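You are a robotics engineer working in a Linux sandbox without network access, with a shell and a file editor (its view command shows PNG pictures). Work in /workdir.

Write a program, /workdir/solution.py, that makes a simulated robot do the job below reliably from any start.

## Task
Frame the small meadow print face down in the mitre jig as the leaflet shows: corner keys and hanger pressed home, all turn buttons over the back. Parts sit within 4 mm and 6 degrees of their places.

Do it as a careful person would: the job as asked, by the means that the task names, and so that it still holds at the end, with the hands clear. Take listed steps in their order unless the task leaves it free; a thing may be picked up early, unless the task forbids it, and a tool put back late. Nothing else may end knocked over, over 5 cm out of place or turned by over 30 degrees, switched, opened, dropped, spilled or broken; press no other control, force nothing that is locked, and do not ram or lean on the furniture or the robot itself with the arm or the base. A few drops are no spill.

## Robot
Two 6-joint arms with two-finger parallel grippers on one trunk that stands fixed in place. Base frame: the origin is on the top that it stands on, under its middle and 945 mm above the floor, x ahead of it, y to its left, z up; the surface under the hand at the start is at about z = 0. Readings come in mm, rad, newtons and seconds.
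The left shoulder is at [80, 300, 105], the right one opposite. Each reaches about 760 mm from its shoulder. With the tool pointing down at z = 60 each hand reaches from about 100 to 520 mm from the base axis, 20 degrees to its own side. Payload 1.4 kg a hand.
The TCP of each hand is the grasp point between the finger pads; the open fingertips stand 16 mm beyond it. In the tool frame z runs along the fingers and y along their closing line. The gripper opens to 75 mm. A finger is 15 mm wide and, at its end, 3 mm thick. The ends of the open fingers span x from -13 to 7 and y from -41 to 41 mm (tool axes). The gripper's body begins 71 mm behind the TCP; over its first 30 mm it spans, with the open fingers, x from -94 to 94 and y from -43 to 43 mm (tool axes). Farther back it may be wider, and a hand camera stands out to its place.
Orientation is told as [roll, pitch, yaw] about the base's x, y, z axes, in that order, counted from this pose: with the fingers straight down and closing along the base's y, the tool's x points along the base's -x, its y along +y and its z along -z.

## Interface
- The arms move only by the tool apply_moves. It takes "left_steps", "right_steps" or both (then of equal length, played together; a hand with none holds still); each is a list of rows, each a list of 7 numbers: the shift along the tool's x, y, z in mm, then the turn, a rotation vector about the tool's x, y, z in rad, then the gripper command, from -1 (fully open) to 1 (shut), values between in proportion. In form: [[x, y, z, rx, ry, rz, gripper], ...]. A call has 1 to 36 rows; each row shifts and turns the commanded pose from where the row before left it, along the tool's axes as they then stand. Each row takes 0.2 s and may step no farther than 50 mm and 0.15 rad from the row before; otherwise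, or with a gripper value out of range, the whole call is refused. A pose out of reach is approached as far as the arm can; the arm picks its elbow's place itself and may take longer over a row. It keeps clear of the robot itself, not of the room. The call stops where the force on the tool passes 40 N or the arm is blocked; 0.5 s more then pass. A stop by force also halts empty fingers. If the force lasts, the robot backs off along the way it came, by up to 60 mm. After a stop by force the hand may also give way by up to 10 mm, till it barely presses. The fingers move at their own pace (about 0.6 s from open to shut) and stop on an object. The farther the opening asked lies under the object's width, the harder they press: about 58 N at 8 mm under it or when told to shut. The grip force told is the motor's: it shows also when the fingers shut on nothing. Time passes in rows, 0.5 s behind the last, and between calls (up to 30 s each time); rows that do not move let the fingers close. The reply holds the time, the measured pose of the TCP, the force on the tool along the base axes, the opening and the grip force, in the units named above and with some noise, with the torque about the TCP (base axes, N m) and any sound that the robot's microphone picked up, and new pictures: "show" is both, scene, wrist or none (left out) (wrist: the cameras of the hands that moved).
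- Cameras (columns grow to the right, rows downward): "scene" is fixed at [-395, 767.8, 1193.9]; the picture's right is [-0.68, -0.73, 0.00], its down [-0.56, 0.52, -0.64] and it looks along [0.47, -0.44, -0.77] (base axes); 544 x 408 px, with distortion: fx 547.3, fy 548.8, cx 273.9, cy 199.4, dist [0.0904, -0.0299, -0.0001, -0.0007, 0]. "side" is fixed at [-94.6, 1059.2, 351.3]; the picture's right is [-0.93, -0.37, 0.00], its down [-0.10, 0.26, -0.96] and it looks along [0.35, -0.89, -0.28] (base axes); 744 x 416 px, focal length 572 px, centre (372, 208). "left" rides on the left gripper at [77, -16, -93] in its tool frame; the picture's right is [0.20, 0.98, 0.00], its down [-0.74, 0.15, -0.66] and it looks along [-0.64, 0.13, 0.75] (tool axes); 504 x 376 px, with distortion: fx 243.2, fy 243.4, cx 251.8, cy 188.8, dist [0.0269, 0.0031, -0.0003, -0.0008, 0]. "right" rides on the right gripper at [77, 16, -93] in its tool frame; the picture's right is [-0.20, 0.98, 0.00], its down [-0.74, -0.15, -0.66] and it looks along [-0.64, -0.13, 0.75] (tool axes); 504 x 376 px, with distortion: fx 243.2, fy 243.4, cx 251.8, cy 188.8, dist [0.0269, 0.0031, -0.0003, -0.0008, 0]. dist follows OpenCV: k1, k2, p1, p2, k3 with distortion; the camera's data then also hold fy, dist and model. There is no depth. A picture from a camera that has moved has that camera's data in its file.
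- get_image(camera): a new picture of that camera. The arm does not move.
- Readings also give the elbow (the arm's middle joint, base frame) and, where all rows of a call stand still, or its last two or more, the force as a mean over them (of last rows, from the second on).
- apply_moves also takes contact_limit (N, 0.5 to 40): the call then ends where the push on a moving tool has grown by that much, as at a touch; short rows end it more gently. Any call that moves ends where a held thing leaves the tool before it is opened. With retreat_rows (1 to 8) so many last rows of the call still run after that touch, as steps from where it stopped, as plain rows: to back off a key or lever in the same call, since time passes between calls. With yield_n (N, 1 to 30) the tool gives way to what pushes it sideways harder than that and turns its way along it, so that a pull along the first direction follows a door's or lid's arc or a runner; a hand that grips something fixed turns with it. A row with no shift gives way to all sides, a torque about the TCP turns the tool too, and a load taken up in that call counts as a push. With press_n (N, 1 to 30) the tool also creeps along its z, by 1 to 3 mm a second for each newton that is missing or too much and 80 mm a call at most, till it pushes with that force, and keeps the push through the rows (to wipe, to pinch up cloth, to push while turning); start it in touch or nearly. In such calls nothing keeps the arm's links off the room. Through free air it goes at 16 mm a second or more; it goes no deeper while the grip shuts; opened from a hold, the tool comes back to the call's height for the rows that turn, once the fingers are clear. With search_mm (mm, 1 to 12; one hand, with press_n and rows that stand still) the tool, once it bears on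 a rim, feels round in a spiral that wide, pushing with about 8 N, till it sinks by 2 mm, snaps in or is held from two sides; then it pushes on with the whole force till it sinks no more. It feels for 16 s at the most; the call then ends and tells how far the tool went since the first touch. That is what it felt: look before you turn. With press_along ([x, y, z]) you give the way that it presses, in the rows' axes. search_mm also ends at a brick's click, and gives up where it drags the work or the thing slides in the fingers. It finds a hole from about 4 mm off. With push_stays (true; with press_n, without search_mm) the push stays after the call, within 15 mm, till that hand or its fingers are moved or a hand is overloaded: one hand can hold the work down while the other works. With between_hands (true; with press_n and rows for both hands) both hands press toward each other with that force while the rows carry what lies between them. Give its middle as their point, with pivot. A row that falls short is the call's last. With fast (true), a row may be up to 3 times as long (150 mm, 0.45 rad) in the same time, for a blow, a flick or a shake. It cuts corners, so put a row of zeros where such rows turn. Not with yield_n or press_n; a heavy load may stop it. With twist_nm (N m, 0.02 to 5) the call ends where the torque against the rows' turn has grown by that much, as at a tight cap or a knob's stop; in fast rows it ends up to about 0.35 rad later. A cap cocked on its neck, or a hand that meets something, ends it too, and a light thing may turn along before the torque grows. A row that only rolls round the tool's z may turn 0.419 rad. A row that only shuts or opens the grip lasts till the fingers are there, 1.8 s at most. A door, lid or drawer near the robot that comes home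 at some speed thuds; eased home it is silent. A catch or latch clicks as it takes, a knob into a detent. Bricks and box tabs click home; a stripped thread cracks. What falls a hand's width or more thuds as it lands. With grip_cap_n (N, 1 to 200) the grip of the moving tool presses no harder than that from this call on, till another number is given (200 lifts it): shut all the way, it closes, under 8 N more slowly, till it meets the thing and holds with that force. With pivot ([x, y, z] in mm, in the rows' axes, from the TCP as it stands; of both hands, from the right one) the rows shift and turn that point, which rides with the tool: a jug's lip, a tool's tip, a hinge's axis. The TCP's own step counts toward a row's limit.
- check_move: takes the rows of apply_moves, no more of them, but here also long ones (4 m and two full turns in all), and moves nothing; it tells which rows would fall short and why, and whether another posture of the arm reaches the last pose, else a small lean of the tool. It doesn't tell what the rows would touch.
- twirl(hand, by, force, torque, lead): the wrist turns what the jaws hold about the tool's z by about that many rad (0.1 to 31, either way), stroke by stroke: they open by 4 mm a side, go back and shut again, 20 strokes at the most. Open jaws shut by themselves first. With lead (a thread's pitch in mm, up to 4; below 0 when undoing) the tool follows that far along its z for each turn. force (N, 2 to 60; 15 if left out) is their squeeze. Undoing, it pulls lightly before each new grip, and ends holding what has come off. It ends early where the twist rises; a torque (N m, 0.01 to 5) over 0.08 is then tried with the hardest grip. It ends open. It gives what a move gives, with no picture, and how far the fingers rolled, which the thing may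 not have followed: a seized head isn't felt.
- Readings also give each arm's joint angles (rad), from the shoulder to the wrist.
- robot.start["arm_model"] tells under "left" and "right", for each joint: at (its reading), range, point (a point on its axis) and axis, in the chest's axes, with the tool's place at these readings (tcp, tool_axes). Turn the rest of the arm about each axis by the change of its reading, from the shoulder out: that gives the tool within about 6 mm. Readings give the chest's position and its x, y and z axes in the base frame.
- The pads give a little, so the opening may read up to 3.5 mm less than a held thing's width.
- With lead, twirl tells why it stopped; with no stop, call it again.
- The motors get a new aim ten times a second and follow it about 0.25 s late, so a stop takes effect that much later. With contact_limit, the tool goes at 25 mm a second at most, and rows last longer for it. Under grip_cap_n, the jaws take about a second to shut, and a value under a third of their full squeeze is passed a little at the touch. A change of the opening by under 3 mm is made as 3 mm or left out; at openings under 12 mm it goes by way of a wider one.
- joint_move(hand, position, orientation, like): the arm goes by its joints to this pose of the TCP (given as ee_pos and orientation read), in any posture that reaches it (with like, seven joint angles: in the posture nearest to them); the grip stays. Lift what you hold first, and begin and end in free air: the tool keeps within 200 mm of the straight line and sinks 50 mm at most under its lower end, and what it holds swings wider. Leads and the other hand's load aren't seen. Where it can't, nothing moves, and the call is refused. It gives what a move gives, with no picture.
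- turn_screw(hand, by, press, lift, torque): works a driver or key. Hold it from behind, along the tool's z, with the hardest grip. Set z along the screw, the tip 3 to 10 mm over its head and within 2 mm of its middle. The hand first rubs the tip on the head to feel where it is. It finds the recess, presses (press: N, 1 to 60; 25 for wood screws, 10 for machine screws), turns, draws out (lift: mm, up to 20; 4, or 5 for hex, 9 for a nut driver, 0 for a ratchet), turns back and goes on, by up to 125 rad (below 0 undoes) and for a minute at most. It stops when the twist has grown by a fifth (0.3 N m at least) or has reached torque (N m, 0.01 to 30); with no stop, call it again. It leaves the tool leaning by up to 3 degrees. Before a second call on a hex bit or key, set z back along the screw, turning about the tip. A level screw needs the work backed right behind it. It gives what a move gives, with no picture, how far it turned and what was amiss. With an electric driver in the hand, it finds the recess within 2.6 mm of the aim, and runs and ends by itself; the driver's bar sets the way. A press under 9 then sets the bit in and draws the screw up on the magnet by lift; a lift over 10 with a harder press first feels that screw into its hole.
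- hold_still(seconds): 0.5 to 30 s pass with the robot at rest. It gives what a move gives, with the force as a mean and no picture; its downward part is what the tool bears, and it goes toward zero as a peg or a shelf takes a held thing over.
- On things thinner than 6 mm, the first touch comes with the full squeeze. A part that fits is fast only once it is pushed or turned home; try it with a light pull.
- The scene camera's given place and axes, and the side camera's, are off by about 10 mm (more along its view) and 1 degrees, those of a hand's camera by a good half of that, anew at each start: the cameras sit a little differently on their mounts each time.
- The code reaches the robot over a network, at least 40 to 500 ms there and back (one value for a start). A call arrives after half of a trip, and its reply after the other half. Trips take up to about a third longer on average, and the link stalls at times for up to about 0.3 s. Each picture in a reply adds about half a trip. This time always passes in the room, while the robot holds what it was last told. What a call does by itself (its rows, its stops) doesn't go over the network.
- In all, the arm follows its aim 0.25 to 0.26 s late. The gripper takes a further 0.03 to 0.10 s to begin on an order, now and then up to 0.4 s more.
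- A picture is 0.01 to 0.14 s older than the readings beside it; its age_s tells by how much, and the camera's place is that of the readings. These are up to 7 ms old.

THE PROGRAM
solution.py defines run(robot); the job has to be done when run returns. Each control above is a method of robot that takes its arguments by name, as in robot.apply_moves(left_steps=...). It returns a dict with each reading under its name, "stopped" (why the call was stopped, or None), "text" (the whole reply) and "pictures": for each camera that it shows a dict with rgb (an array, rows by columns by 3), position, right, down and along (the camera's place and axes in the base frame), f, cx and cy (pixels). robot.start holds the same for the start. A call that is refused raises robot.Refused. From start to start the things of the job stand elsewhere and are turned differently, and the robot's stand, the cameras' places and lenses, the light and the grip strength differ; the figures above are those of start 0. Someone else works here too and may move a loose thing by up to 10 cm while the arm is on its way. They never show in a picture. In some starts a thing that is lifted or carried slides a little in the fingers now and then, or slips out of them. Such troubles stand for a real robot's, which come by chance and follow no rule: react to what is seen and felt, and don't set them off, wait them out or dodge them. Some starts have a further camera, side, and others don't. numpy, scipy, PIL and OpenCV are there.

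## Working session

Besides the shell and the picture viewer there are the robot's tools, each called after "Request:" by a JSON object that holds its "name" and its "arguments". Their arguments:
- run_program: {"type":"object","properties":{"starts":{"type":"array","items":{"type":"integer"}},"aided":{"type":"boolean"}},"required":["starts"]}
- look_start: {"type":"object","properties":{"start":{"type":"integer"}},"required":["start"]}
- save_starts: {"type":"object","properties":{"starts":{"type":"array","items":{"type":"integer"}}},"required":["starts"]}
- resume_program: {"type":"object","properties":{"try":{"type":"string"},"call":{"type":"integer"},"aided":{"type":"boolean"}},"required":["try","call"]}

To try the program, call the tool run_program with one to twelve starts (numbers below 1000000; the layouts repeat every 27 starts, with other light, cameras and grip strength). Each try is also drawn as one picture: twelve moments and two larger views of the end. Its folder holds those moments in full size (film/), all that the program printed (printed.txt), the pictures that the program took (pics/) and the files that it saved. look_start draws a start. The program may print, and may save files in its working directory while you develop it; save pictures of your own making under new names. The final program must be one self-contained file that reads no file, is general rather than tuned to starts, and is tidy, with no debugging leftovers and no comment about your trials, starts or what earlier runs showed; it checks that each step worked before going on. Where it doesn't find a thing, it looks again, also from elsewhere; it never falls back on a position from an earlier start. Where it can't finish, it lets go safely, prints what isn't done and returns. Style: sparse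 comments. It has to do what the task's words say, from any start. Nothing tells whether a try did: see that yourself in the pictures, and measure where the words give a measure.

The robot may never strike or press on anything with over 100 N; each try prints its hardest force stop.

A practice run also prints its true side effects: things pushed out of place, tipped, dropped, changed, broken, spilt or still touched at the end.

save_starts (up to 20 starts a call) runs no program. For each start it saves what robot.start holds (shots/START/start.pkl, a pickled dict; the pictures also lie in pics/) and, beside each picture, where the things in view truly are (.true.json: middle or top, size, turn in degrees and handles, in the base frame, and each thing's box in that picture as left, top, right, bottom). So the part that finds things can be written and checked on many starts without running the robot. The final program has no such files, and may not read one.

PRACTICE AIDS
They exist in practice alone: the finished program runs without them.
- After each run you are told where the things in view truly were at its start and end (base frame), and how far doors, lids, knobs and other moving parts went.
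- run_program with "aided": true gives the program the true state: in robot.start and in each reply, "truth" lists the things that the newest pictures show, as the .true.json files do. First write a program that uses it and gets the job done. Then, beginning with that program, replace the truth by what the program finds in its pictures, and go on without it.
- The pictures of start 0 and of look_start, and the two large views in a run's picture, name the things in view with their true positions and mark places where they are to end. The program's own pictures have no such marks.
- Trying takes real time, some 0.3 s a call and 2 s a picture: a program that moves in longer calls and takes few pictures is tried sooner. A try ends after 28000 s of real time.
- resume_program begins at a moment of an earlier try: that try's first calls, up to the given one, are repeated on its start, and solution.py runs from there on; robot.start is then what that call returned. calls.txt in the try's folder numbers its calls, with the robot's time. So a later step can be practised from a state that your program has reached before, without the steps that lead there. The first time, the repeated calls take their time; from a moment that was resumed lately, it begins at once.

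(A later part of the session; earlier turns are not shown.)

Request:
{"name": "run_program", "arguments": {"starts": [107,108,109,110,111,112,113,114,115,116], "aided": true}}

```text
start 107: the program ran to its end; ended at 1501 s after 981 calls; force stops 0; side effects: none; picture: runs/047_start107/film.png
truly, at the start (base frame, mm): long walnut moulding middle [254.0, 304.0, 11.0], turned -5.0 degrees; short walnut moulding middle [358.0, 503.0, 11.0], turned 2.0 degrees; long walnut moulding middle [366.0, 580.0, 11.0], turned -165.0 degrees; short walnut moulding middle [277.0, 401.0, 11.0], turned -7.0 degrees; acrylic glazing middle [484.0, -213.0, 70.0], turned -21.0 degrees; window mount middle [457.0, -280.0, 70.0], turned -21.0 degrees; small meadow print middle [497.0, -180.0, 70.0], turned -21.0 degrees; foam filler sheet middle [470.0, -248.0, 70.0], turned -21.0 degrees; hardboard back middle [443.0, -317.0, 70.0], turned -21.0 degrees; dovetail key middle [317.0, -222.0, 8.0], turned -32.0 degrees; dovetail key middle [175.0, -306.0, 8.0], turned -10.0 degrees; dovetail key middle [202.0, -249.0, 8.0], turned 7.0 degrees; dovetail key middle [287.0, -313.0, 8.0], turned -91.0 degrees; press-on hanger middle [246.0, -187.0, 5.0], turned 85.0 degrees; second turn button middle [303.0, 301.0, 26.0], turned to 0.0 degrees (shut 0.0, open 110.0); sixth turn button middle [288.0, 402.0, 26.0], turned to 0.0 degrees (shut 0.0, open 110.0)
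truly, at the end (base frame, mm): long walnut moulding middle [226.0, 115.0, 23.0], turned -90.0 degrees; short walnut moulding middle [300.0, 15.0, 23.0], turned 0.0 degrees; long walnut moulding middle [374.0, 115.0, 23.0], turned 90.0 degrees; short walnut moulding middle [300.0, 215.0, 23.0], turned -180.0 degrees; acrylic glazing middle [299.0, 116.0, 21.0], turned -90.0 degrees; window mount middle [299.0, 114.0, 23.0], turned -90.0 degrees; small meadow print middle [299.0, 115.0, 25.0], turned -90.0 degrees; foam filler sheet middle [298.0, 114.0, 28.0], turned -90.0 degrees; hardboard back middle [299.0, 117.0, 35.0], turned -90.0 degrees; dovetail key middle [225.0, 15.0, 28.0], turned 0.0 degrees; dovetail key middle [225.0, 215.0, 28.0], turned 91.0 degrees; dovetail key middle [374.0, 15.0, 28.0], turned -89.0 degrees; dovetail key middle [374.0, 215.0, 28.0], turned 1.0 degrees; press-on hanger middle [330.0, 117.0, 38.0], turned -90.0 degrees; sixth turn button middle [299.0, 203.0, 38.0], turned to 89.6 degrees (shut 0.0, open 110.0); first turn button middle [238.0, 154.0, 38.0], turned to 89.5 degrees (shut 0.0, open 110.0)
truly, parts that move: second turn button turns from 0 (shut) to 110 (open) degrees: 0 at the start, 0 to 89.3 on the way, 89.3 at the end; sixth turn button turns from 0 (shut) to 110 (open) degrees: 0 at the start, 0 to 89.6 on the way, 89.6 at the end; first turn button turns from 0 (shut) to 110 (open) degrees: 0 at the start, 0 to 89.5 on the way, 89.5 at the end; fifth turn button turns from 0 (shut) to 110 (open) degrees: 0 at the start, 0 to 89.7 on the way, 89.7 at the end; third turn button turns from 0 (shut) to 110 (open) degrees: 0 at the start, 0 to 89.7 on the way, 89.7 at the end; fourth turn button turns from 0 (shut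) to 110 (open) degrees: 0 at the start, 0 to 89.4 on the way, 89.4 at the end
DONE

start 108: the program ran to its end; ended at 5221 s after 3021 calls; force stops 0; side effects: none; picture: runs/047_start108/film.png
truly, at the start (base frame, mm): long walnut moulding middle [353.0, 373.0, 11.0], turned -3.0 degrees; short walnut moulding middle [117.0, 434.0, 11.0], turned -170.0 degrees; long walnut moulding middle [257.0, 590.0, 11.0], turned 18.0 degrees; short walnut moulding middle [236.0, 303.0, 11.0], turned -171.0 degrees; acrylic glazing middle [468.0, -185.0, 70.0], turned -4.0 degrees; window mount middle [462.0, -256.0, 70.0], turned -4.0 degrees; small meadow print middle [470.0, -149.0, 70.0], turned -4.0 degrees; foam filler sheet middle [465.0, -222.0, 70.0], turned -4.0 degrees; hardboard back middle [459.0, -296.0, 70.0], turned -4.0 degrees; dovetail key middle [119.0, 3.0, 8.0], turned 127.0 degrees; dovetail key middle [128.0, -182.0, 8.0], turned 106.0 degrees; dovetail key middle [328.0, -236.0, 8.0], turned -19.0 degrees; dovetail key middle [249.0, -56.0, 8.0], turned -85.0 degrees; press-on hanger middle [384.0, -360.0, 5.0], turned -82.0 degrees; second turn button middle [403.0, 373.0, 26.0], turned to 0.0 degrees (shut 0.0, open 110.0); first turn button middle [324.0, 377.0, 26.0], turned to 0.0 degrees (shut 0.0, open 110.0)
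truly, at the end (base frame, mm): long walnut moulding middle [369.0, 143.0, 30.0], turned 123.0 degrees; short walnut moulding middle [361.0, 19.0, 33.0], turned 33.0 degrees; long walnut moulding middle [245.0, 61.0, 28.0], turned -57.0 degrees; short walnut moulding middle [252.0, 186.0, 28.0], turned -147.0 degrees; acrylic glazing middle [305.0, 103.0, 28.0], turned -57.0 degrees; window mount middle [305.0, 102.0, 30.0], turned -57.0 degrees; small meadow print middle [305.0, 102.0, 32.0], turned -57.0 degrees; foam filler sheet middle [305.0, 102.0, 35.0], turned -57.0 degrees; hardboard back middle [305.0, 103.0, 42.0], turned -57.0 degrees; dovetail key middle [424.0, 59.0, 38.0], turned 123.0 degrees; dovetail key middle [299.0, -22.0, 37.0], turned -145.0 degrees; dovetail key middle [314.0, 227.0, 34.0], turned 33.0 degrees; press-on hanger middle [333.0, 116.0, 46.0], turned -90.0 degrees; sixth turn button middle [259.0, 176.0, 43.0], turned to 92.7 degrees (shut 0.0, open 110.0); second turn button middle [337.0, 169.0, 44.0], turned to 93.1 degrees (shut 0.0, open 110.0); fourth turn button middle [233.0, 101.0, 43.0], turned to 88.1 degrees (shut 0.0, open 110.0)
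truly, parts that move: second turn button turns from 0 (shut) to 110 (open) degrees: 0 at the start, 0 to 93.1 on the way, 93.1 at the end; first turn button turns from 0 (shut) to 110 (open) degrees: 0 at the start, 0 to 89.8 on the way, 89.7 at the end; third turn button turns from 0 (shut) to 110 (open) degrees: 0 at the start, 0 to 90 on the way, 90 at the end; sixth turn button turns from 0 (shut) to 110 (open) degrees: 0 at the start, 0 to 92.7 on the way, 92.7 at the end; fourth turn button turns from 0 (shut) to 110 (open) degrees: 0 at the start, 0 to 89.2 on the way, 88.1 at the end; fifth turn button turns from 0 (shut) to 110 (open) degrees: 0 at the start, 0 to 89.5 on the way, 89.5 at the end
RuntimeError: too many pictures

start 109: the program ran to its end; ended at 1528 s after 918 calls; force stops 0; side effects: none; picture: runs/047_start109/film.png
truly, at the start (base frame, mm): long walnut moulding middle [264.0, 86.0, 11.0], turned 8.0 degrees; short walnut moulding middle [497.0, 304.0, 11.0], turned 8.0 degrees; long walnut moulding middle [309.0, 456.0, 11.0], turned 13.0 degrees; short walnut moulding middle [319.0, 229.0, 11.0], turned -5.0 degrees; acrylic glazing middle [478.0, -409.0, 70.0], turned 14.0 degrees; window mount middle [496.0, -479.0, 70.0], turned 14.0 degrees; small meadow print middle [469.0, -375.0, 70.0], turned 14.0 degrees; foam filler sheet middle [487.0, -446.0, 70.0], turned 14.0 degrees; hardboard back middle [506.0, -517.0, 70.0], turned 14.0 degrees; dovetail key middle [177.0, -503.0, 8.0], turned 178.0 degrees; dovetail key middle [217.0, -246.0, 8.0], turned 38.0 degrees; dovetail key middle [262.0, -472.0, 8.0], turned 22.0 degrees; dovetail key middle [285.0, -312.0, 8.0], turned 165.0 degrees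; press-on hanger middle [350.0, -568.0, 5.0], turned -145.0 degrees; sixth turn button middle [329.0, 230.0, 26.0], turned to 0.0 degrees (shut 0.0, open 110.0); third turn button middle [507.0, 307.0, 26.0], turned to 0.0 degrees (shut 0.0, open 110.0)
truly, at the end (base frame, mm): long walnut moulding middle [374.0, -85.0, 23.0], turned 90.0 degrees; short walnut moulding middle [301.0, 15.0, 23.0], turned 180.0 degrees; long walnut moulding middle [226.0, -86.0, 23.0], turned -90.0 degrees; short walnut moulding middle [300.0, -185.0, 23.0], turned 0.0 degrees; acrylic glazing middle [300.0, -86.0, 21.0], turned -90.0 degrees; window mount middle [301.0, -86.0, 23.0], turned -90.0 degrees; small meadow print middle [299.0, -84.0, 25.0], turned -90.0 degrees; foam filler sheet middle [301.0, -87.0, 28.0], turned -90.0 degrees; hardboard back middle [301.0, -86.0, 35.0], turned -90.0 degrees; dovetail key middle [226.0, 14.0, 28.0], turned 91.0 degrees; dovetail key middle [225.0, -185.0, 28.0], turned 0.0 degrees; dovetail key middle [375.0, -185.0, 28.0], turned 90.0 degrees; dovetail key middle [375.0, 15.0, 28.0], turned 179.0 degrees; press-on hanger middle [333.0, -86.0, 38.0], turned -90.0 degrees; wave print middle [293.0, 585.0, 21.0], turned -90.0 degrees; bow print middle [293.0, 675.0, 21.0], turned -90.0 degrees
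truly, parts that move: sixth turn button turns from 0 (shut) to 110 (open) degrees: 0 at the start, 0 to 89.4 on the way, 89.4 at the end; third turn button turns from 0 (shut) to 110 (open) degrees: 0 at the start, 0 to 89.4 on the way, 89.4 at the end; fourth turn button turns from 0 (shut) to 110 (open) degrees: 0 at the start, 0 to 89.7 on the way, 89.7 at the end; fifth turn button turns from 0 (shut) to 110 (open) degrees: 0 at the start, 0 to 89.7 on the way, 89.7 at the end; first turn button turns from 0 (shut) to 110 (open) degrees: 0 at the start, 0 to 89.4 on the way, 89.4 at the end; second turn button turns from 0 (shut) to 110 (open) degrees: 0 at the start, 0 to 89.9 on the way, 89.9 at the end
DONE

start 110: the program ran to its end; ended at 1845 s after 995 calls; force stops 0; side effects: none; picture: runs/047_start110/film.png
truly, at the start (base frame, mm): long walnut moulding middle [313.0, 233.0, 11.0], turned -6.0 degrees; short walnut moulding middle [356.0, 306.0, 11.0], turned -1.0 degrees; long walnut moulding middle [399.0, 440.0, 11.0], turned -30.0 degrees; short walnut moulding middle [250.0, 127.0, 11.0], turned 10.0 degrees; acrylic glazing middle [464.0, -398.0, 70.0], turned 18.0 degrees; window mount middle [485.0, -467.0, 70.0], turned 18.0 degrees; small meadow print middle [453.0, -365.0, 70.0], turned 18.0 degrees; foam filler sheet middle [475.0, -434.0, 70.0], turned 18.0 degrees; hardboard back middle [497.0, -504.0, 70.0], turned 18.0 degrees; dovetail key middle [335.0, -472.0, 8.0], turned -69.0 degrees; dovetail key middle [248.0, -455.0, 8.0], turned 114.0 degrees; dovetail key middle [111.0, -184.0, 8.0], turned 1.0 degrees; dovetail key middle [391.0, -238.0, 8.0], turned 142.0 degrees; press-on hanger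 middle [118.0, -528.0, 5.0], turned 91.0 degrees; third turn button middle [367.0, 308.0, 26.0], turned to 0.0 degrees (shut 0.0, open 110.0); second turn button middle [362.0, 231.0, 26.0], turned to 0.0 degrees (shut 0.0, open 110.0)
truly, at the end (base frame, mm): long walnut moulding middle [374.0, -86.0, 23.0], turned 90.0 degrees; short walnut moulding middle [301.0, 14.0, 23.0], turned 180.0 degrees; long walnut moulding middle [226.0, -85.0, 23.0], turned -90.0 degrees; short walnut moulding middle [299.0, -185.0, 23.0], turned 0.0 degrees; acrylic glazing middle [300.0, -85.0, 21.0], turned -91.0 degrees; window mount middle [300.0, -87.0, 23.0], turned -90.0 degrees; small meadow print middle [299.0, -86.0, 25.0], turned -91.0 degrees; foam filler sheet middle [299.0, -87.0, 28.0], turned -90.0 degrees; hardboard back middle [300.0, -86.0, 35.0], turned -90.0 degrees; dovetail key middle [225.0, -185.0, 28.0], turned 0.0 degrees; dovetail key middle [375.0, 15.0, 28.0], turned 180.0 degrees; dovetail key middle [374.0, -186.0, 28.0], turned 89.0 degrees; dovetail key middle [226.0, 15.0, 28.0], turned -91.0 degrees; press-on hanger middle [332.0, -86.0, 38.0], turned -90.0 degrees; wave print middle [293.0, 585.0, 21.0], turned -90.0 degrees; bow print middle [293.0, 675.0, 21.0], turned -90.0 degrees
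truly, parts that move: third turn button turns from 0 (shut) to 110 (open) degrees: 0 at the start, 0 to 89.9 on the way, 89.9 at the end; second turn button turns from 0 (shut) to 110 (open) degrees: 0 at the start, 0 to 89.8 on the way, 89.8 at the end; fourth turn button turns from 0 (shut) to 110 (open) degrees: 0 at the start, 0 to 89.4 on the way, 89.4 at the end; first turn button turns from 0 (shut) to 110 (open) degrees: 0 at the start, 0 to 90 on the way, 90 at the end; sixth turn button turns from 0 (shut) to 110 (open) degrees: 0 at the start, 0 to 89.9 on the way, 89.9 at the end; fifth turn button turns from 0 (shut) to 110 (open) degrees: 0 at the start, 0 to 89.7 on the way, 89.7 at the end
DONE

start 111: the program ran to its end; ended at 1538 s after 990 calls; force stops 0; side effects: none; picture: runs/047_start111/film.png
truly, at the start (base frame, mm): long walnut moulding middle [334.0, 416.0, 11.0], turned -10.0 degrees; short walnut moulding middle [303.0, 492.0, 11.0], turned 3.0 degrees; long walnut moulding middle [348.0, 594.0, 11.0], turned -27.0 degrees; short walnut moulding middle [252.0, 339.0, 11.0], turned -178.0 degrees; acrylic glazing middle [436.0, -223.0, 70.0], turned 0.0 degrees; window mount middle [436.0, -295.0, 70.0], turned 0.0 degrees; small meadow print middle [436.0, -187.0, 70.0], turned 0.0 degrees; foam filler sheet middle [436.0, -260.0, 70.0], turned 0.0 degrees; hardboard back middle [435.0, -334.0, 70.0], turned 0.0 degrees; dovetail key middle [383.0, -390.0, 8.0], turned -86.0 degrees; dovetail key middle [333.0, -74.0, 8.0], turned -151.0 degrees; dovetail key middle [196.0, -358.0, 8.0], turned -151.0 degrees; dovetail key middle [404.0, -50.0, 8.0], turned 144.0 degrees; press-on hanger middle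 [152.0, -269.0, 5.0], turned -74.0 degrees; second turn button middle [383.0, 409.0, 26.0], turned to 0.0 degrees (shut 0.0, open 110.0); first turn button middle [305.0, 423.0, 26.0], turned to 0.0 degrees (shut 0.0, open 110.0)
truly, at the end (base frame, mm): long walnut moulding middle [226.0, 114.0, 23.0], turned -90.0 degrees; short walnut moulding middle [300.0, 15.0, 23.0], turned 0.0 degrees; long walnut moulding middle [374.0, 114.0, 23.0], turned 90.0 degrees; short walnut moulding middle [301.0, 214.0, 23.0], turned 180.0 degrees; acrylic glazing middle [300.0, 114.0, 21.0], turned -90.0 degrees; window mount middle [300.0, 114.0, 23.0], turned -90.0 degrees; small meadow print middle [300.0, 114.0, 25.0], turned -90.0 degrees; foam filler sheet middle [301.0, 114.0, 28.0], turned -90.0 degrees; hardboard back middle [299.0, 114.0, 35.0], turned -91.0 degrees; dovetail key middle [225.0, 15.0, 28.0], turned 1.0 degrees; dovetail key middle [375.0, 214.0, 28.0], turned 0.0 degrees; dovetail key middle [374.0, 14.0, 28.0], turned -91.0 degrees; dovetail key middle [226.0, 214.0, 28.0], turned -90.0 degrees; press-on hanger middle [331.0, 113.0, 38.0], turned -90.0 degrees; sixth turn button middle [301.0, 202.0, 38.0], turned to 89.5 degrees (shut 0.0, open 110.0); first turn button middle [238.0, 154.0, 38.0], turned to 89.1 degrees (shut 0.0, open 110.0)
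truly, parts that move: second turn button turns from 0 (shut) to 110 (open) degrees: 0 at the start, 0 to 89.5 on the way, 89.5 at the end; first turn button turns from 0 (shut) to 110 (open) degrees: 0 at the start, 0 to 89.1 on the way, 89.1 at the end; sixth turn button turns from 0 (shut) to 110 (open) degrees: 0 at the start, 0 to 89.5 on the way, 89.5 at the end; third turn button turns from 0 (shut) to 110 (open) degrees: 0 at the start, 0 to 89.3 on the way, 89.3 at the end; fifth turn button turns from 0 (shut) to 110 (open) degrees: 0 at the start, 0 to 89.5 on the way, 89.5 at the end; fourth turn button turns from 0 (shut) to 110 (open) degrees: 0 at the start, 0 to 89.6 on the way, 89.6 at the end
DONE

start 112: the program ran to its end; ended at 1672 s after 883 calls; force stops 0; side effects: none; picture: runs/047_start112/film.png
truly, at the start (base frame, mm): long walnut moulding middle [283.0, 107.0, 11.0], turned -167.0 degrees; short walnut moulding middle [359.0, 297.0, 11.0], turned 0.0 degrees; long walnut moulding middle [323.0, 399.0, 11.0], turned -27.0 degrees; short walnut moulding middle [333.0, 209.0, 11.0], turned -161.0 degrees; acrylic glazing middle [440.0, -385.0, 70.0], turned 0.0 degrees; window mount middle [440.0, -457.0, 70.0], turned 0.0 degrees; small meadow print middle [440.0, -349.0, 70.0], turned 0.0 degrees; foam filler sheet middle [440.0, -422.0, 70.0], turned 0.0 degrees; hardboard back middle [440.0, -497.0, 70.0], turned 0.0 degrees; dovetail key middle [309.0, -443.0, 8.0], turned 95.0 degrees; dovetail key middle [283.0, -283.0, 8.0], turned 89.0 degrees; dovetail key middle [174.0, -334.0, 8.0], turned 98.0 degrees; dovetail key middle [297.0, -593.0, 8.0], turned -50.0 degrees; press-on hanger middle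 [124.0, -475.0, 5.0], turned 156.0 degrees; third turn button middle [369.0, 299.0, 26.0], turned to 0.0 degrees (shut 0.0, open 110.0); fifth turn button middle [368.0, 378.0, 26.0], turned to 0.0 degrees (shut 0.0, open 110.0)
truly, at the end (base frame, mm): long walnut moulding middle [374.0, -86.0, 23.0], turned 90.0 degrees; short walnut moulding middle [300.0, -185.0, 23.0], turned 0.0 degrees; long walnut moulding middle [226.0, -85.0, 23.0], turned -90.0 degrees; short walnut moulding middle [300.0, 15.0, 23.0], turned 180.0 degrees; acrylic glazing middle [301.0, -84.0, 21.0], turned -91.0 degrees; window mount middle [300.0, -86.0, 23.0], turned -90.0 degrees; small meadow print middle [300.0, -86.0, 25.0], turned -90.0 degrees; foam filler sheet middle [299.0, -86.0, 28.0], turned -90.0 degrees; hardboard back middle [299.0, -86.0, 35.0], turned -90.0 degrees; dovetail key middle [225.0, -185.0, 28.0], turned -180.0 degrees; dovetail key middle [374.0, -186.0, 28.0], turned 90.0 degrees; dovetail key middle [225.0, 15.0, 28.0], turned 91.0 degrees; dovetail key middle [375.0, 15.0, 28.0], turned 0.0 degrees; press-on hanger middle [330.0, -86.0, 38.0], turned -90.0 degrees; wave print middle [293.0, 585.0, 21.0], turned -90.0 degrees; third turn button middle [300.0, -173.0, 38.0], turned to 89.8 degrees (shut 0.0, open 110.0)
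truly, parts that move: third turn button turns from 0 (shut) to 110 (open) degrees: 0 at the start, 0 to 89.8 on the way, 89.8 at the end; fifth turn button turns from 0 (shut) to 110 (open) degrees: 0 at the start, 0 to 89.9 on the way, 89.9 at the end; fourth turn button turns from 0 (shut) to 110 (open) degrees: 0 at the start, 0 to 89.4 on the way, 89.4 at the end; sixth turn button turns from 0 (shut) to 110 (open) degrees: 0 at the start, 0 to 89.8 on the way, 89.8 at the end; second turn button turns from 0 (shut) to 110 (open) degrees: 0 at the start, 0 to 90.1 on the way, 90.1 at the end; first turn button turns from 0 (shut) to 110 (open) degrees: 0 at the start, 0 to 89.8 on the way, 89.8 at the end
DONE

start 113: the program ran to its end; ended at 1770 s after 1086 calls; force stops 0; side effects: none; picture: runs/047_start113/film.png
truly, at the start (base frame, mm): long walnut moulding middle [408.0, 188.0, 11.0], turned -6.0 degrees; short walnut moulding middle [117.0, 103.0, 11.0], turned 174.0 degrees; long walnut moulding middle [394.0, 398.0, 11.0], turned 19.0 degrees; short walnut moulding middle [323.0, 276.0, 11.0], turned -178.0 degrees; acrylic glazing middle [450.0, -386.0, 70.0], turned -4.0 degrees; window mount middle [445.0, -458.0, 70.0], turned -4.0 degrees; small meadow print middle [453.0, -350.0, 70.0], turned -4.0 degrees; foam filler sheet middle [448.0, -423.0, 70.0], turned -4.0 degrees; hardboard back middle [442.0, -497.0, 70.0], turned -4.0 degrees; dovetail key middle [151.0, -534.0, 8.0], turned -5.0 degrees; dovetail key middle [371.0, -556.0, 8.0], turned 15.0 degrees; dovetail key middle [345.0, -274.0, 8.0], turned -63.0 degrees; dovetail key middle [174.0, -475.0, 8.0], turned -60.0 degrees; press-on hanger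 middle [279.0, -469.0, 5.0], turned 3.0 degrees; sixth turn button middle [313.0, 274.0, 26.0], turned to 0.0 degrees (shut 0.0, open 110.0); fourth turn button middle [366.0, 390.0, 26.0], turned to 0.0 degrees (shut 0.0, open 110.0)
truly, at the end (base frame, mm): long walnut moulding middle [226.0, -85.0, 23.0], turned -90.0 degrees; short walnut moulding middle [300.0, -185.0, 23.0], turned 0.0 degrees; long walnut moulding middle [374.0, -85.0, 23.0], turned 90.0 degrees; short walnut moulding middle [300.0, 15.0, 23.0], turned -180.0 degrees; acrylic glazing middle [300.0, -86.0, 21.0], turned -90.0 degrees; window mount middle [300.0, -85.0, 23.0], turned -90.0 degrees; small meadow print middle [300.0, -85.0, 25.0], turned -90.0 degrees; foam filler sheet middle [302.0, -83.0, 28.0], turned -90.0 degrees; hardboard back middle [302.0, -85.0, 35.0], turned -90.0 degrees; dovetail key middle [375.0, -185.0, 28.0], turned 92.0 degrees; dovetail key middle [226.0, -185.0, 28.0], turned 2.0 degrees; dovetail key middle [225.0, 15.0, 28.0], turned 92.0 degrees; dovetail key middle [374.0, 15.0, 28.0], turned 1.0 degrees; press-on hanger middle [333.0, -85.0, 38.0], turned -91.0 degrees; wave print middle [293.0, 585.0, 21.0], turned -90.0 degrees; bow print middle [293.0, 675.0, 21.0], turned -90.0 degrees
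truly, parts that move: sixth turn button turns from 0 (shut) to 110 (open) degrees: 0 at the start, 0 to 89.7 on the way, 89.7 at the end; fourth turn button turns from 0 (shut) to 110 (open) degrees: 0 at the start, 0 to 89.9 on the way, 89.9 at the end; third turn button turns from 0 (shut) to 110 (open) degrees: 0 at the start, 0 to 89.4 on the way, 89.4 at the end; first turn button turns from 0 (shut) to 110 (open) degrees: 0 at the start, 0 to 90.4 on the way, 90.4 at the end; fifth turn button turns from 0 (shut) to 110 (open) degrees: 0 at the start, 0 to 90.1 on the way, 90.1 at the end; second turn button turns from 0 (shut) to 110 (open) degrees: 0 at the start, 0 to 90.1 on the way, 90.1 at the end
DONE

start 114: the program ran to its end; ended at 1690 s after 965 calls; force stops 0; side effects: none; picture: runs/047_start114/film.png
truly, at the start (base frame, mm): long walnut moulding middle [283.0, 121.0, 11.0], turned 14.0 degrees; short walnut moulding middle [338.0, 303.0, 11.0], turned -8.0 degrees; long walnut moulding middle [386.0, 377.0, 11.0], turned 0.0 degrees; short walnut moulding middle [333.0, 213.0, 11.0], turned -4.0 degrees; acrylic glazing middle [412.0, -379.0, 70.0], turned -11.0 degrees; window mount middle [398.0, -450.0, 70.0], turned -11.0 degrees; small meadow print middle [418.0, -344.0, 70.0], turned -11.0 degrees; foam filler sheet middle [404.0, -416.0, 70.0], turned -11.0 degrees; hardboard back middle [390.0, -488.0, 70.0], turned -11.0 degrees; dovetail key middle [447.0, -548.0, 8.0], turned 168.0 degrees; dovetail key middle [376.0, -232.0, 8.0], turned -170.0 degrees; dovetail key middle [309.0, -275.0, 8.0], turned 74.0 degrees; dovetail key middle [395.0, -582.0, 8.0], turned 137.0 degrees; press-on hanger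 middle [260.0, -268.0, 5.0], turned -104.0 degrees; third turn button middle [348.0, 303.0, 26.0], turned to 0.0 degrees (shut 0.0, open 110.0); fifth turn button middle [435.0, 379.0, 26.0], turned to 0.0 degrees (shut 0.0, open 110.0)
truly, at the end (base frame, mm): long walnut moulding middle [374.0, -85.0, 23.0], turned 90.0 degrees; short walnut moulding middle [300.0, 15.0, 23.0], turned 180.0 degrees; long walnut moulding middle [226.0, -85.0, 23.0], turned -90.0 degrees; short walnut moulding middle [300.0, -185.0, 23.0], turned 0.0 degrees; acrylic glazing middle [301.0, -85.0, 21.0], turned -90.0 degrees; window mount middle [300.0, -86.0, 23.0], turned -90.0 degrees; small meadow print middle [299.0, -86.0, 25.0], turned -90.0 degrees; foam filler sheet middle [300.0, -86.0, 28.0], turned -90.0 degrees; hardboard back middle [298.0, -85.0, 35.0], turned -90.0 degrees; dovetail key middle [375.0, -185.0, 28.0], turned -91.0 degrees; dovetail key middle [225.0, -185.0, 28.0], turned -179.0 degrees; dovetail key middle [225.0, 15.0, 28.0], turned -90.0 degrees; dovetail key middle [375.0, 15.0, 28.0], turned -180.0 degrees; press-on hanger middle [330.0, -85.0, 38.0], turned -89.0 degrees; wave print middle [293.0, 585.0, 21.0], turned -90.0 degrees; slotted sheet holder middle [404.0, -416.0, 13.0], turned -101.0 degrees
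truly, parts that move: third turn button turns from 0 (shut) to 110 (open) degrees: 0 at the start, 0 to 89.6 on the way, 89.6 at the end; fifth turn button turns from 0 (shut) to 110 (open) degrees: 0 at the start, 0 to 89.4 on the way, 88.8 at the end; fourth turn button turns from 0 (shut) to 110 (open) degrees: 0 at the start, 0 to 89.6 on the way, 89.6 at the end; first turn button turns from 0 (shut) to 110 (open) degrees: 0 at the start, 0 to 89.7 on the way, 89.7 at the end; sixth turn button turns from 0 (shut) to 110 (open) degrees: 0 at the start, 0 to 89.3 on the way, 89.3 at the end; second turn button turns from 0 (shut) to 110 (open) degrees: 0 at the start, 0 to 90.1 on the way, 90.1 at the end
DONE

start 115: the program ran to its end; ended at 1649 s after 917 calls; force stops 0; side effects: none; picture: runs/047_start115/film.png
truly, at the start (base frame, mm): long walnut moulding middle [499.0, 367.0, 11.0], turned -4.0 degrees; short walnut moulding middle [485.0, 456.0, 11.0], turned 15.0 degrees; long walnut moulding middle [390.0, 604.0, 11.0], turned 0.0 degrees; short walnut moulding middle [176.0, 458.0, 11.0], turned 159.0 degrees; acrylic glazing middle [507.0, -185.0, 70.0], turned -3.0 degrees; window mount middle [504.0, -259.0, 70.0], turned -3.0 degrees; small meadow print middle [510.0, -151.0, 70.0], turned -3.0 degrees; foam filler sheet middle [506.0, -224.0, 70.0], turned -3.0 degrees; hardboard back middle [502.0, -298.0, 70.0], turned -3.0 degrees; dovetail key middle [375.0, -236.0, 8.0], turned -85.0 degrees; dovetail key middle [258.0, -115.0, 8.0], turned -38.0 degrees; dovetail key middle [103.0, -151.0, 8.0], turned -64.0 degrees; dovetail key middle [337.0, -305.0, 8.0], turned -58.0 degrees; press-on hanger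 middle [306.0, -352.0, 5.0], turned -94.0 degrees; first turn button middle [470.0, 371.0, 26.0], turned to 0.0 degrees (shut 0.0, open 110.0); second turn button middle [549.0, 366.0, 26.0], turned to 0.0 degrees (shut 0.0, open 110.0)
truly, at the end (base frame, mm): long walnut moulding middle [226.0, 114.0, 23.0], turned -90.0 degrees; short walnut moulding middle [300.0, 214.0, 23.0], turned 180.0 degrees; long walnut moulding middle [374.0, 114.0, 23.0], turned 90.0 degrees; short walnut moulding middle [300.0, 15.0, 23.0], turned 0.0 degrees; window mount middle [300.0, 114.0, 23.0], turned -91.0 degrees; small meadow print middle [301.0, 114.0, 25.0], turned -91.0 degrees; foam filler sheet middle [300.0, 115.0, 28.0], turned -90.0 degrees; hardboard back middle [301.0, 115.0, 35.0], turned -90.0 degrees; dovetail key middle [225.0, 15.0, 28.0], turned -178.0 degrees; dovetail key middle [375.0, 214.0, 28.0], turned -179.0 degrees; dovetail key middle [375.0, 14.0, 28.0], turned 90.0 degrees; dovetail key middle [226.0, 214.0, 28.0], turned 90.0 degrees; press-on hanger middle [333.0, 115.0, 38.0], turned -90.0 degrees; third turn button middle [300.0, 202.0, 38.0], turned to 89.6 degrees (shut 0.0, open 110.0); first turn button middle [238.0, 154.0, 38.0], turned to 89.3 degrees (shut 0.0, open 110.0); fifth turn button middle [362.0, 154.0, 38.0], turned to 89.6 degrees (shut 0.0, open 110.0)
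truly, parts that move: first turn button turns from 0 (shut) to 110 (open) degrees: 0 at the start, 0 to 89.3 on the way, 89.3 at the end; second turn button turns from 0 (shut) to 110 (open) degrees: 0 at the start, 0 to 89.5 on the way, 89.5 at the end; sixth turn button turns from 0 (shut) to 110 (open) degrees: 0 at the start, 0 to 89.7 on the way, 89.6 at the end; fourth turn button turns from 0 (shut) to 110 (open) degrees: 0 at the start, 0 to 89.3 on the way, 89.3 at the end; fifth turn button turns from 0 (shut) to 110 (open) degrees: 0 at the start, 0 to 89.6 on the way, 89.6 at the end; third turn button turns from 0 (shut) to 110 (open) degrees: 0 at the start, 0 to 89.6 on the way, 89.6 at the end
DONE

start 116: the program ran to its end; ended at 1820 s after 946 calls; force stops 0; side effects: none; picture: runs/047_start116/film.png
truly, at the start (base frame, mm): long walnut moulding middle [289.0, 147.0, 11.0], turned -2.0 degrees; short walnut moulding middle [375.0, 287.0, 11.0], turned -1.0 degrees; long walnut moulding middle [453.0, 390.0, 11.0], turned 21.0 degrees; short walnut moulding middle [267.0, 214.0, 11.0], turned 7.0 degrees; acrylic glazing middle [421.0, -389.0, 70.0], turned -3.0 degrees; window mount middle [417.0, -461.0, 70.0], turned -3.0 degrees; small meadow print middle [423.0, -353.0, 70.0], turned -3.0 degrees; foam filler sheet middle [419.0, -426.0, 70.0], turned -3.0 degrees; hardboard back middle [416.0, -500.0, 70.0], turned -3.0 degrees; dovetail key middle [216.0, -312.0, 8.0], turned -154.0 degrees; dovetail key middle [165.0, -196.0, 8.0], turned 175.0 degrees; dovetail key middle [488.0, -579.0, 8.0], turned -149.0 degrees; press-on hanger middle [389.0, -273.0, 5.0], turned 82.0 degrees; third turn button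 middle [385.0, 289.0, 26.0], turned to 0.0 degrees (shut 0.0, open 110.0); fourth turn button middle [425.0, 382.0, 26.0], turned to 0.0 degrees (shut 0.0, open 110.0); sixth turn button middle [277.0, 218.0, 26.0], turned to 0.0 degrees (shut 0.0, open 110.0)
truly, at the end (base frame, mm): long walnut moulding middle [374.0, -85.0, 23.0], turned 90.0 degrees; short walnut moulding middle [300.0, 15.0, 23.0], turned -180.0 degrees; long walnut moulding middle [226.0, -85.0, 23.0], turned -90.0 degrees; short walnut moulding middle [300.0, -185.0, 23.0], turned 0.0 degrees; window mount middle [299.0, -85.0, 23.0], turned -91.0 degrees; small meadow print middle [300.0, -85.0, 25.0], turned -91.0 degrees; foam filler sheet middle [299.0, -86.0, 28.0], turned -90.0 degrees; hardboard back middle [298.0, -84.0, 35.0], turned -90.0 degrees; dovetail key middle [374.0, 15.0, 28.0], turned 179.0 degrees; dovetail key middle [374.0, -185.0, 28.0], turned -89.0 degrees; dovetail key middle [225.0, 15.0, 28.0], turned 88.0 degrees; press-on hanger middle [330.0, -84.0, 38.0], turned -90.0 degrees; wave print middle [293.0, 585.0, 21.0], turned -90.0 degrees; slotted sheet holder middle [419.0, -426.0, 13.0], turned -93.0 degrees; bow print middle [293.0, 675.0, 21.0], turned -90.0 degrees; sixth turn button middle [300.0, -173.0, 38.0], turned to 89.7 degrees (shut 0.0, open 110.0)
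truly, parts that move: third turn button turns from 0 (shut) to 110 (open) degrees: 0 at the start, 0 to 89.7 on the way, 89.7 at the end; fourth turn button turns from 0 (shut) to 110 (open) degrees: 0 at the start, 0 to 89.5 on the way, 89.5 at the end; sixth turn button turns from 0 (shut) to 110 (open) degrees: 0 at the start, 0 to 89.7 on the way, 89.7 at the end; first turn button turns from 0 (shut) to 110 (open) degrees: 0 at the start, 0 to 89.7 on the way, 89.7 at the end; second turn button turns from 0 (shut) to 110 (open) degrees: 0 at the start, 0 to 90.3 on the way, 90.3 at the end; fifth turn button turns from 0 (shut) to 110 (open) degrees: 0 at the start, 0 to 89.9 on the way, 89.9 at the end
DONE
```

```bash
cd /workdir; grep -n "CHECKPOINT" runs/047_start108/log.txt | cut -c1-120; n=$(grep -n "CHECKPOINT turn_buttons" runs/047_start108/log.txt | cut -d: -f1); sed -n "$n,+150p" runs/047_start108/log.txt | cut -c1-170
```

```text
2:[70 p19] CHECKPOINT calibrate t 143.4
74:[228 p44] CHECKPOINT lay_mouldings t 475.4
191:[457 p74] CHECKPOINT set_keys t 883.9
199:[485 p76] CHECKPOINT handed glazing t 947.5
221:[544 p82] CHECKPOINT handed mount t 1061.1
243:[601 p88] CHECKPOINT handed print t 1166.7
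265:[660 p94] CHECKPOINT handed foam t 1274.9
294:[730 p102] CHECKPOINT handed back t 1410.1
318:[776 p108] CHECKPOINT lay_sheets t 1488.1
355:[856 p120] CHECKPOINT turn_buttons t 1644.2
[856 p120] CHECKPOINT turn_buttons t 1644.2
[856 p120] plan hanger [ 395.1  -358.12    0.  ] 13.52 right 20 [269.91  70.2   34.  ] 0.17 False
[859 p121] refit 0.5 54 [-0.88  1.78  1.89  0.04 -0.03 -5.63]
[859 p121] TROUBLE the hanger is gone
[862 p122] plan hanger [ 376.39 -361.88    0.  ] 8.95 right 12 [321.78 115.35  34.  ] 0.17 True
[865 p123] refit 0.99 101 [-0.29 -0.35  0.75  0.02 -0.74  0.63]
[869 p124] refit 0.95 89 [-0.47 -0.03  0.5  -0.05 -0.37 -0.2 ]
[872 p124] grip 15.6 [ 0.68 -0.52 -0.01  0.06 -0.05  0.18]
[877 p125] anchor 0.0 0 [0. 0. 0. 0. 0. 0.]
[877 p125] hold 0.97 31 [-1.2  -0.05  0.08  0.01 -0.03  0.35]
[877 p125] post 1.0 32 [-2.04 -1.82  0.    0.    0.    0.  ]
[880 p125] offset [-1.02  0.06  0.4   0.01 -0.2   0.21] [-0.1 -1.9  0. ]
[882 p126] anchor 0.0 0 [0. 0. 0. 0. 0. 0.]
[882 p126] hold 0.91 30 [-0.02 -0.01 -0.01  0.01 -0.07 -0.33]
[882 p126] post 1.0 32 [-3.09 -1.89  0.    0.    0.    0.  ]
[885 p126] dip 2 [-0.11  0.13  0.  ] 5.25
[886 p126] dipped [ 0.54 -0.01  0.  ] -1.0 [ 1.21 13.07 -0.19 -1.26 -2.11 -0.55] [-2.2 -2.2  1.2]
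[887 p126] offset [ 0.42 -0.11  3.72  0.36 -0.39 -0.19] [3.3 6.  2.6]
[889 p126] offset [ 3.45  3.24  3.78  1.12 -1.32 -0.09] [-1.8 -3.5  0.1]
[892 p126] offset [ 0.06  0.31  0.02  0.19 -0.16 -0.03] [-0.9 -2.3 -1.8]
[894 p127] anchor 0.0 0 [0. 0. 0. 0. 0. 0.]
[894 p127] hold 0.91 30 [-0.07 -0.01 -0.01  0.01 -0.12 -0.17]
[894 p127] post 1.0 32 [-2.76 -1.93  0.    0.    0.    0.  ]
[909 p127] dip 14 [-0.05  0.36  0.  ] 4.23
[910 p127] dipped [0.09 0.3  0.  ] 0.15 [ 1.5  10.68 -4.33  3.84 -2.25 -0.58] [-2.2 -4.5 -0.7]
[911 p127] offset [ 0.02 -0.05  3.11  0.25  0.08  0.05] [3.  3.8 6.1]
[913 p127] offset [ 1.31  3.96  3.76  1.06 -0.97  0.22] [1.1 0.5 1.3]
[915 p127] offset [-0.43  0.84  1.89  0.32 -0.37 -0.16] [-3.2 -5.  -2.6]
[917 p128] anchor 0.0 0 [0. 0. 0. 0. 0. 0.]
[917 p128] hold 0.94 31 [-0.06 -0.02 -0.07  0.   -0.06 -0.06]
[917 p128] post 1.0 32 [-4.4  -0.93  0.    0.    0.    0.  ]
[927 p128] dip 9 [-0.06  0.37  0.  ] 5.38
[928 p128] dipped [-0.63  0.1   0.  ] 0.93 [ 1.41  6.05  5.12 -3.92 -2.17 -1.16] [-1.4 -2.3  0. ]
[929 p128] offset [-0.8   0.71  2.97  0.32 -0.11  0.19] [2.9 4.4 6.3]
[931 p128] offset [ 1.84  4.35  4.8   1.05 -0.67  0.  ] [1.1 1.5 0.5]
[933 p128] offset [-0.78  1.27  1.27  0.14 -0.23  0.46] [-4.5 -5.3 -2.6]
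[935 p129] anchor 0.0 0 [0. 0. 0. 0. 0. 0.]
[935 p129] hold 0.94 34 [-0.04  0.72  0.03  0.01 -0.18 11.22]
[935 p129] post 1.0 32 [-2.67 -1.72  0.    0.    0.    0.  ]
[936 p129] dip 0 [0.2  0.09 0.  ] 5.53
[937 p129] dipped [0.42 0.87 0.  ] 1.04 [ 0.73 13.03 -6.24  3.52 -0.1  -0.81] [-0.7 -1.9  0. ]
[938 p129] offset [ 0.56  1.47  3.84  0.46 -0.28 -0.06] [2.9 6.2 3.5]
[940 p129] offset [ 2.51  3.75  3.82  1.08 -0.94  0.06] [-0.4 -1.9  1.1]
[942 p129] offset [-0.28  1.02  0.87  0.16 -0.27  0.11] [-3.5 -5.3 -2.4]
[944 p130] anchor 0.0 0 [0. 0. 0. 0. 0. 0.]
[944 p130] hold 0.92 34 [-0.08  0.02 -0.04  0.   -0.3   0.56]
[944 p130] post 1.0 32 [-3.4  -0.96  0.    0.    0.    0.  ]
[950 p130] dip 5 [-0.02  0.28  0.  ] 4.66
[951 p130] dipped [0.88 0.16 0.  ] -1.11 [-0.17 13.41 -2.34 -0.31 -6.57 -3.16] [-0.4 -1.1  1.7]
[952 p130] offset [ 0.86  0.51  3.82  0.13 -0.12 -0.03] [2.4 4.5 2.2]
[954 p130] offset [ 2.5   4.17  4.09  1.28 -0.98  0.12] [4.3 5.8 2.5]
[957 p130] offset [-0.1   0.04  0.4   0.01 -0.07  0.22] [2.3 3.7 0.1]
[959 p131] anchor 0.0 0 [0. 0. 0. 0. 0. 0.]
[959 p131] hold 0.92 34 [ 0.29  0.08  0.18 -0.   -0.1   3.01]
[959 p131] post 1.0 32 [-2.52 -2.3   0.    0.    0.    0.  ]
[974 p131] dip 14 [-0.09  0.35  0.  ] 4.03
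[975 p131] dipped [0.33 0.47 0.  ] -1.11 [ 0.1   9.31  2.49 -3.4  -0.82 -0.71] [-2.1 -4.   1.6]
[976 p131] offset [ 0.09  0.62  3.52  0.18 -0.24  0.32] [2.6 5.6 4.3]
[978 p131] offset [ 1.43  2.26  2.24  0.9  -0.87  0.24] [-2.1 -4.  -0.7]
[983 p131] offset [-0.89 -0.31 -1.49 -0.21  0.05  0.03] [2.  3.6 0. ]
[985 p132] anchor 0.0 0 [0. 0. 0. 0. 0. 0.]
[985 p132] hold 0.91 31 [ 0.17  0.66  0.16  0.02 -0.33 11.69]
[985 p132] post 1.0 32 [-4.38 -1.34  0.    0.    0.    0.  ]
[1000 p132] dip 14 [ 0.18 -0.02  0.  ] 3.71
[1001 p132] dipped [ 0.42 -0.5   0.  ] -1.69 [ 0.8   5.34 10.93 -7.4  -1.44 -2.24] [-2.2 -5.1 -0.7]
[1002 p132] offset [ 0.4  -0.65 -1.08 -0.16 -0.37  0.13] [1.9 2.6 2.6]
[1002 p132] offset [ 0.4  -0.65 -1.08 -0.16 -0.37  0.13] [1.9 2.6 2.6]
[1003 p132] push 12.0 [0.1 3.5 6.6] [319.13 113.25  35.1 ] False
[1004 p132] push 21.5 [ 1.8  3.6 10.7] [319.68 114.08  34.5 ] False
[1005 p132] ODD apply_moves {} {'heard': 'snap'}
[1005 p132] push 27.58 [ 2.8  6.  12.3] [319.78 114.03  33.37] True
[1011 p133] anchor 1.0 24 [-0.73  0.39 -0.24 -0.02  0.01  0.05]
[1014 p134] anchor 1.0 31 [ 0.65  0.78  0.25  0.01  0.02 -0.07]
[1014 p134] refit 0.53 108 [ 0.15  1.74 -1.12 -2.25  3.19 -6.63]
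[1014 p134] TROUBLE the hanger is not where it was put
[1018 p135] anchor 0.85 71 [-0.02  0.34 -0.56  0.03  0.02 -0.04]
[1018 p135] plan hanger [320.56 114.75  34.  ] 2.17 left 0 [321.78 115.35  34.  ] 0.17 True
[1021 p136] anchor 0.93 28 [-0.17 -0.24 -0.12 -0.01  0.01 -0.01]
[1021 p136] refit 0.98 105 [-0.82  0.18  0.68 -0.05 -0.34 -0.26]
[1025 p137] anchor 1.0 30 [ 0.62 -1.46 -0.15 -0.01  0.   -0.09]
[1025 p137] refit 0.99 111 [-0.11  0.77  0.91 -0.02 -0.78 -0.39]
[1030 p137] grip 16.7 [ 0.05 -0.25  0.85  0.13  0.43  0.17]
[1034 p138] anchor 0.0 0 [0. 0. 0. 0. 0. 0.]
[1034 p138] hold 0.94 77 [ 1.14  0.3   0.42 -0.03  1.51  0.06]
[1034 p138] post 0.0 0 [0. 0. 0. 0. 0. 0.]
[1037 p138] offset [ 0.42  0.79 -1.38  0.17 -0.25 -0.1 ] [ 5.6 -3.5 -4.4]
[1039 p139] anchor 0.0 0 [0. 0. 0. 0. 0. 0.]
[1039 p139] hold 0.96 79 [ 0.    0.04 -0.05 -0.    0.53  0.26]
[1039 p139] post 0.0 0 [0. 0. 0. 0. 0. 0.]
[1046 p139] dip 6 [-0.06  0.35  0.  ] 4.35
[1047 p139] dipped [0.49 0.33 0.  ] 3.46 [-0.22  6.36 -5.79  3.15  2.46 -0.01] [-3.8  2.5  2.7]
[1048 p139] offset [ 2.4  -0.56  7.58 -0.51 -0.59 -0.24] [ 4.2 -1.5  8.8]
[1050 p139] offset [ 0.92  1.14  7.78 -0.13 -0.6  -0.25] [ 4.3 -0.8  5.3]
[1054 p139] offset [-0.53  0.98  0.02  0.37 -0.29 -0.  ] [ 1.5  0.1 -7.6]
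[1056 p140] anchor 0.0 0 [0. 0. 0. 0. 0. 0.]
[1056 p140] hold 0.93 77 [ 1.31  0.15  1.96 -0.    2.26 -0.76]
[1056 p140] post 0.0 0 [0. 0. 0. 0. 0. 0.]
[1068 p140] dip 11 [0.12 0.22 0.  ] 4.38
[1069 p140] dipped [0.05 0.23 0.  ] 3.11 [-1.69 10.64 -9.03  8.87  4.04 -0.87] [-5.2  2.9  0.8]
[1070 p140] offset [ 1.62 -0.52  7.13 -0.34 -0.27  0.23] [1.1 0.  4.3]
[1072 p140] offset [ 1.65  0.21  7.07 -0.21 -0.58 -0.36] [ 2.9 -1.2  5. ]
[1075 p140] offset [ 0.98 -0.19 -0.4   0.34 -0.53 -0.12] [ 2.9 -0.1 -6.2]
[1077 p141] anchor 0.0 0 [0. 0. 0. 0. 0. 0.]
[1077 p141] hold 0.92 76 [ 1.52  0.21  2.1  -0.01  2.   -0.12]
[1077 p141] post 0.0 0 [0. 0. 0. 0. 0. 0.]
[1096 p141] dip 18 [-0.21 -0.17  0.  ] 4.47
[1097 p141] dipped [-0.4  -0.07  0.  ] 3.61 [-0.21  3.93 -0.88  2.01  0.95 -3.7 ] [-3.3  2.2 -0.1]
[1098 p141] offset [ 1.48 -0.99  7.13 -0.37 -0.62 -0.72] [ 3.  -1.2  5.6]
[1100 p141] offset [ 0.23  0.08  7.81 -0.3  -0.5  -0.22] [ 1.9 -0.9  2.5]
[1103 p141] offset [ 0.45  0.9  -1.66  0.39  0.05  0.13] [ 0.2 -0.1 -7.1]
[1105 p142] anchor 0.0 0 [0. 0. 0. 0. 0. 0.]
[1105 p142] hold 0.93 77 [ 1.48  0.26  2.15 -0.    1.77 -0.19]
[1105 p142] post 0.0 0 [0. 0. 0. 0. 0. 0.]
[1120 p142] dip 14 [-0.1   0.36  0.  ] 4.29
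[1121 p142] dipped [0.04 0.39 0.  ] 3.1 [-2.5   3.65  0.07 -0.27  2.07 -2.08] [-1.5  1.3  0.8]
[1122 p142] offset [ 0.89 -0.88  6.66 -0.34 -0.35 -0.18] [ 4.7 -1.1  5.2]
[1124 p142] offset [-1.12  0.11  6.7  -0.24 -0.2  -0.27] [ 4.5 -1.7  2.4]
[1127 p142] offset [ 0.45  1.06 -2.    0.2  -0.38 -0.03] [ 0.8 -0.2 -6.9]
[1129 p143] anchor 0.0 0 [0. 0. 0. 0. 0. 0.]
[1129 p143] hold 0.95 78 [ 1.39  0.29  2.26 -0.01  2.07 -0.18]
[1129 p143] post 0.0 0 [0. 0. 0. 0. 0. 0.]
[1148 p143] dip 18 [-0.32 -0.8   0.  ] 4.58
[1149 p143] dipped [-0.21 -0.82  0.  ] 3.56 [-0.15  3.2  -0.11 -0.15  1.26 -1.75] [-3.2  2.1  0.1]
[1150 p143] offset [ 0.95 -1.31  7.56 -0.44 -0.52 -0.74] [ 4.8 -2.   5.8]
[1152 p143] offset [-1.46 -1.43  8.04  0.01 -0.09  0.17] [ 3.  -2.6  2.4]
[1155 p143] offset [ 1.3   0.56 -0.98  0.29 -0.25  0.03] [ 4.4 -2.4 -3.8]
[1157 p144] anchor 0.0 0 [0. 0. 0. 0. 0. 0.]
[1157 p144] hold 0.94 78 [ 1.43  0.25  2.37  0.    1.91 -0.11]
[1157 p144] post 0.0 0 [0. 0. 0. 0. 0. 0.]
[1162 p144] dip 4 [-0.07  0.12  0.  ] 4.46
[1163 p144] dipped [-0.02 -0.11  0.  ] 3.49 [-1.46 10.02 -9.2   8.2  -0.21 -2.11] [0.4 0.4 0.2]
[1164 p144] offset [ 0.8  -0.23  7.28 -0.17 -0.31 -0.12] [ 4.8 -1.8  5.7]
[1166 p144] offset [-2.6   0.35  7.59 -0.1   0.26  0.19] [ 3.8 -1.6  2. ]
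[1172 p144] offset [ 6.67 -4.43 -2.81 -0.82 -1.6  -0.18] [-1.7  1.  -6.6]
[1174 p145] anchor 0.0 0 [0. 0. 0. 0. 0. 0.]
[1174 p145] hold 0.89 75 [ 1.53  0.25  2.61 -0.01  2.18 -0.36]
[1174 p145] post 0.0 0 [0. 0. 0. 0. 0. 0.]
[1187 p145] dip 12 [-0.25 -0.15  0.  ] 4.67
[1188 p145] dipped [-0.19  0.01  0.  ] 3.83 [ 1.58  3.54 -0.71  1.28 -3.02 -1.68] [-6.   1.3 -0.6]
[1189 p145] offset [ 0.33 -0.96  7.46 -0.16 -0.45 -0.18] [1.5 0.1 2.9]
[1191 p145] offset [-1.12 -1.2   7.61 -0.42 -0.04  0.49] [ 3.5 -2.   1.1]
[1192 p145] TROUBLE the left arm cannot reach
[1195 p146] anchor 0.0 0 [0. 0. 0. 0. 0. 0.]
[1195 p146] hold 0.89 75 [ 1.08  0.21  1.6  -0.    1.49  0.36]
[1199 p146] offset [-1.55  0.93  1.67  0.06  0.6  -0.33] [-1.4  2.1  0.5]
[1200 p146] offset [-1.56  0.69  9.4  -0.13  0.55 -0.34] [3.1 0.1 2.6]
[1202 p146] plan hanger [268.22  70.01  34.  ] 3.11 left 15 [321.78 115.35  34.  ] 0.17 True
[1205 p147] anchor 0.28 35 [-0.34  0.   -0.51 -0.03 -0.02  0.11]
[1205 p147] refit 0.97 101 [ 2.25 -0.11  2.77 -0.06 -0.48  0.09]
[1209 p148] anchor 0.18 25 [ 0.3   0.37  0.47 -0.04 -0.03  0.08]
[1209 p148] refit 0.97 105 [-0.62  0.16  4.22 -0.05 -0.47 -0.65]
```

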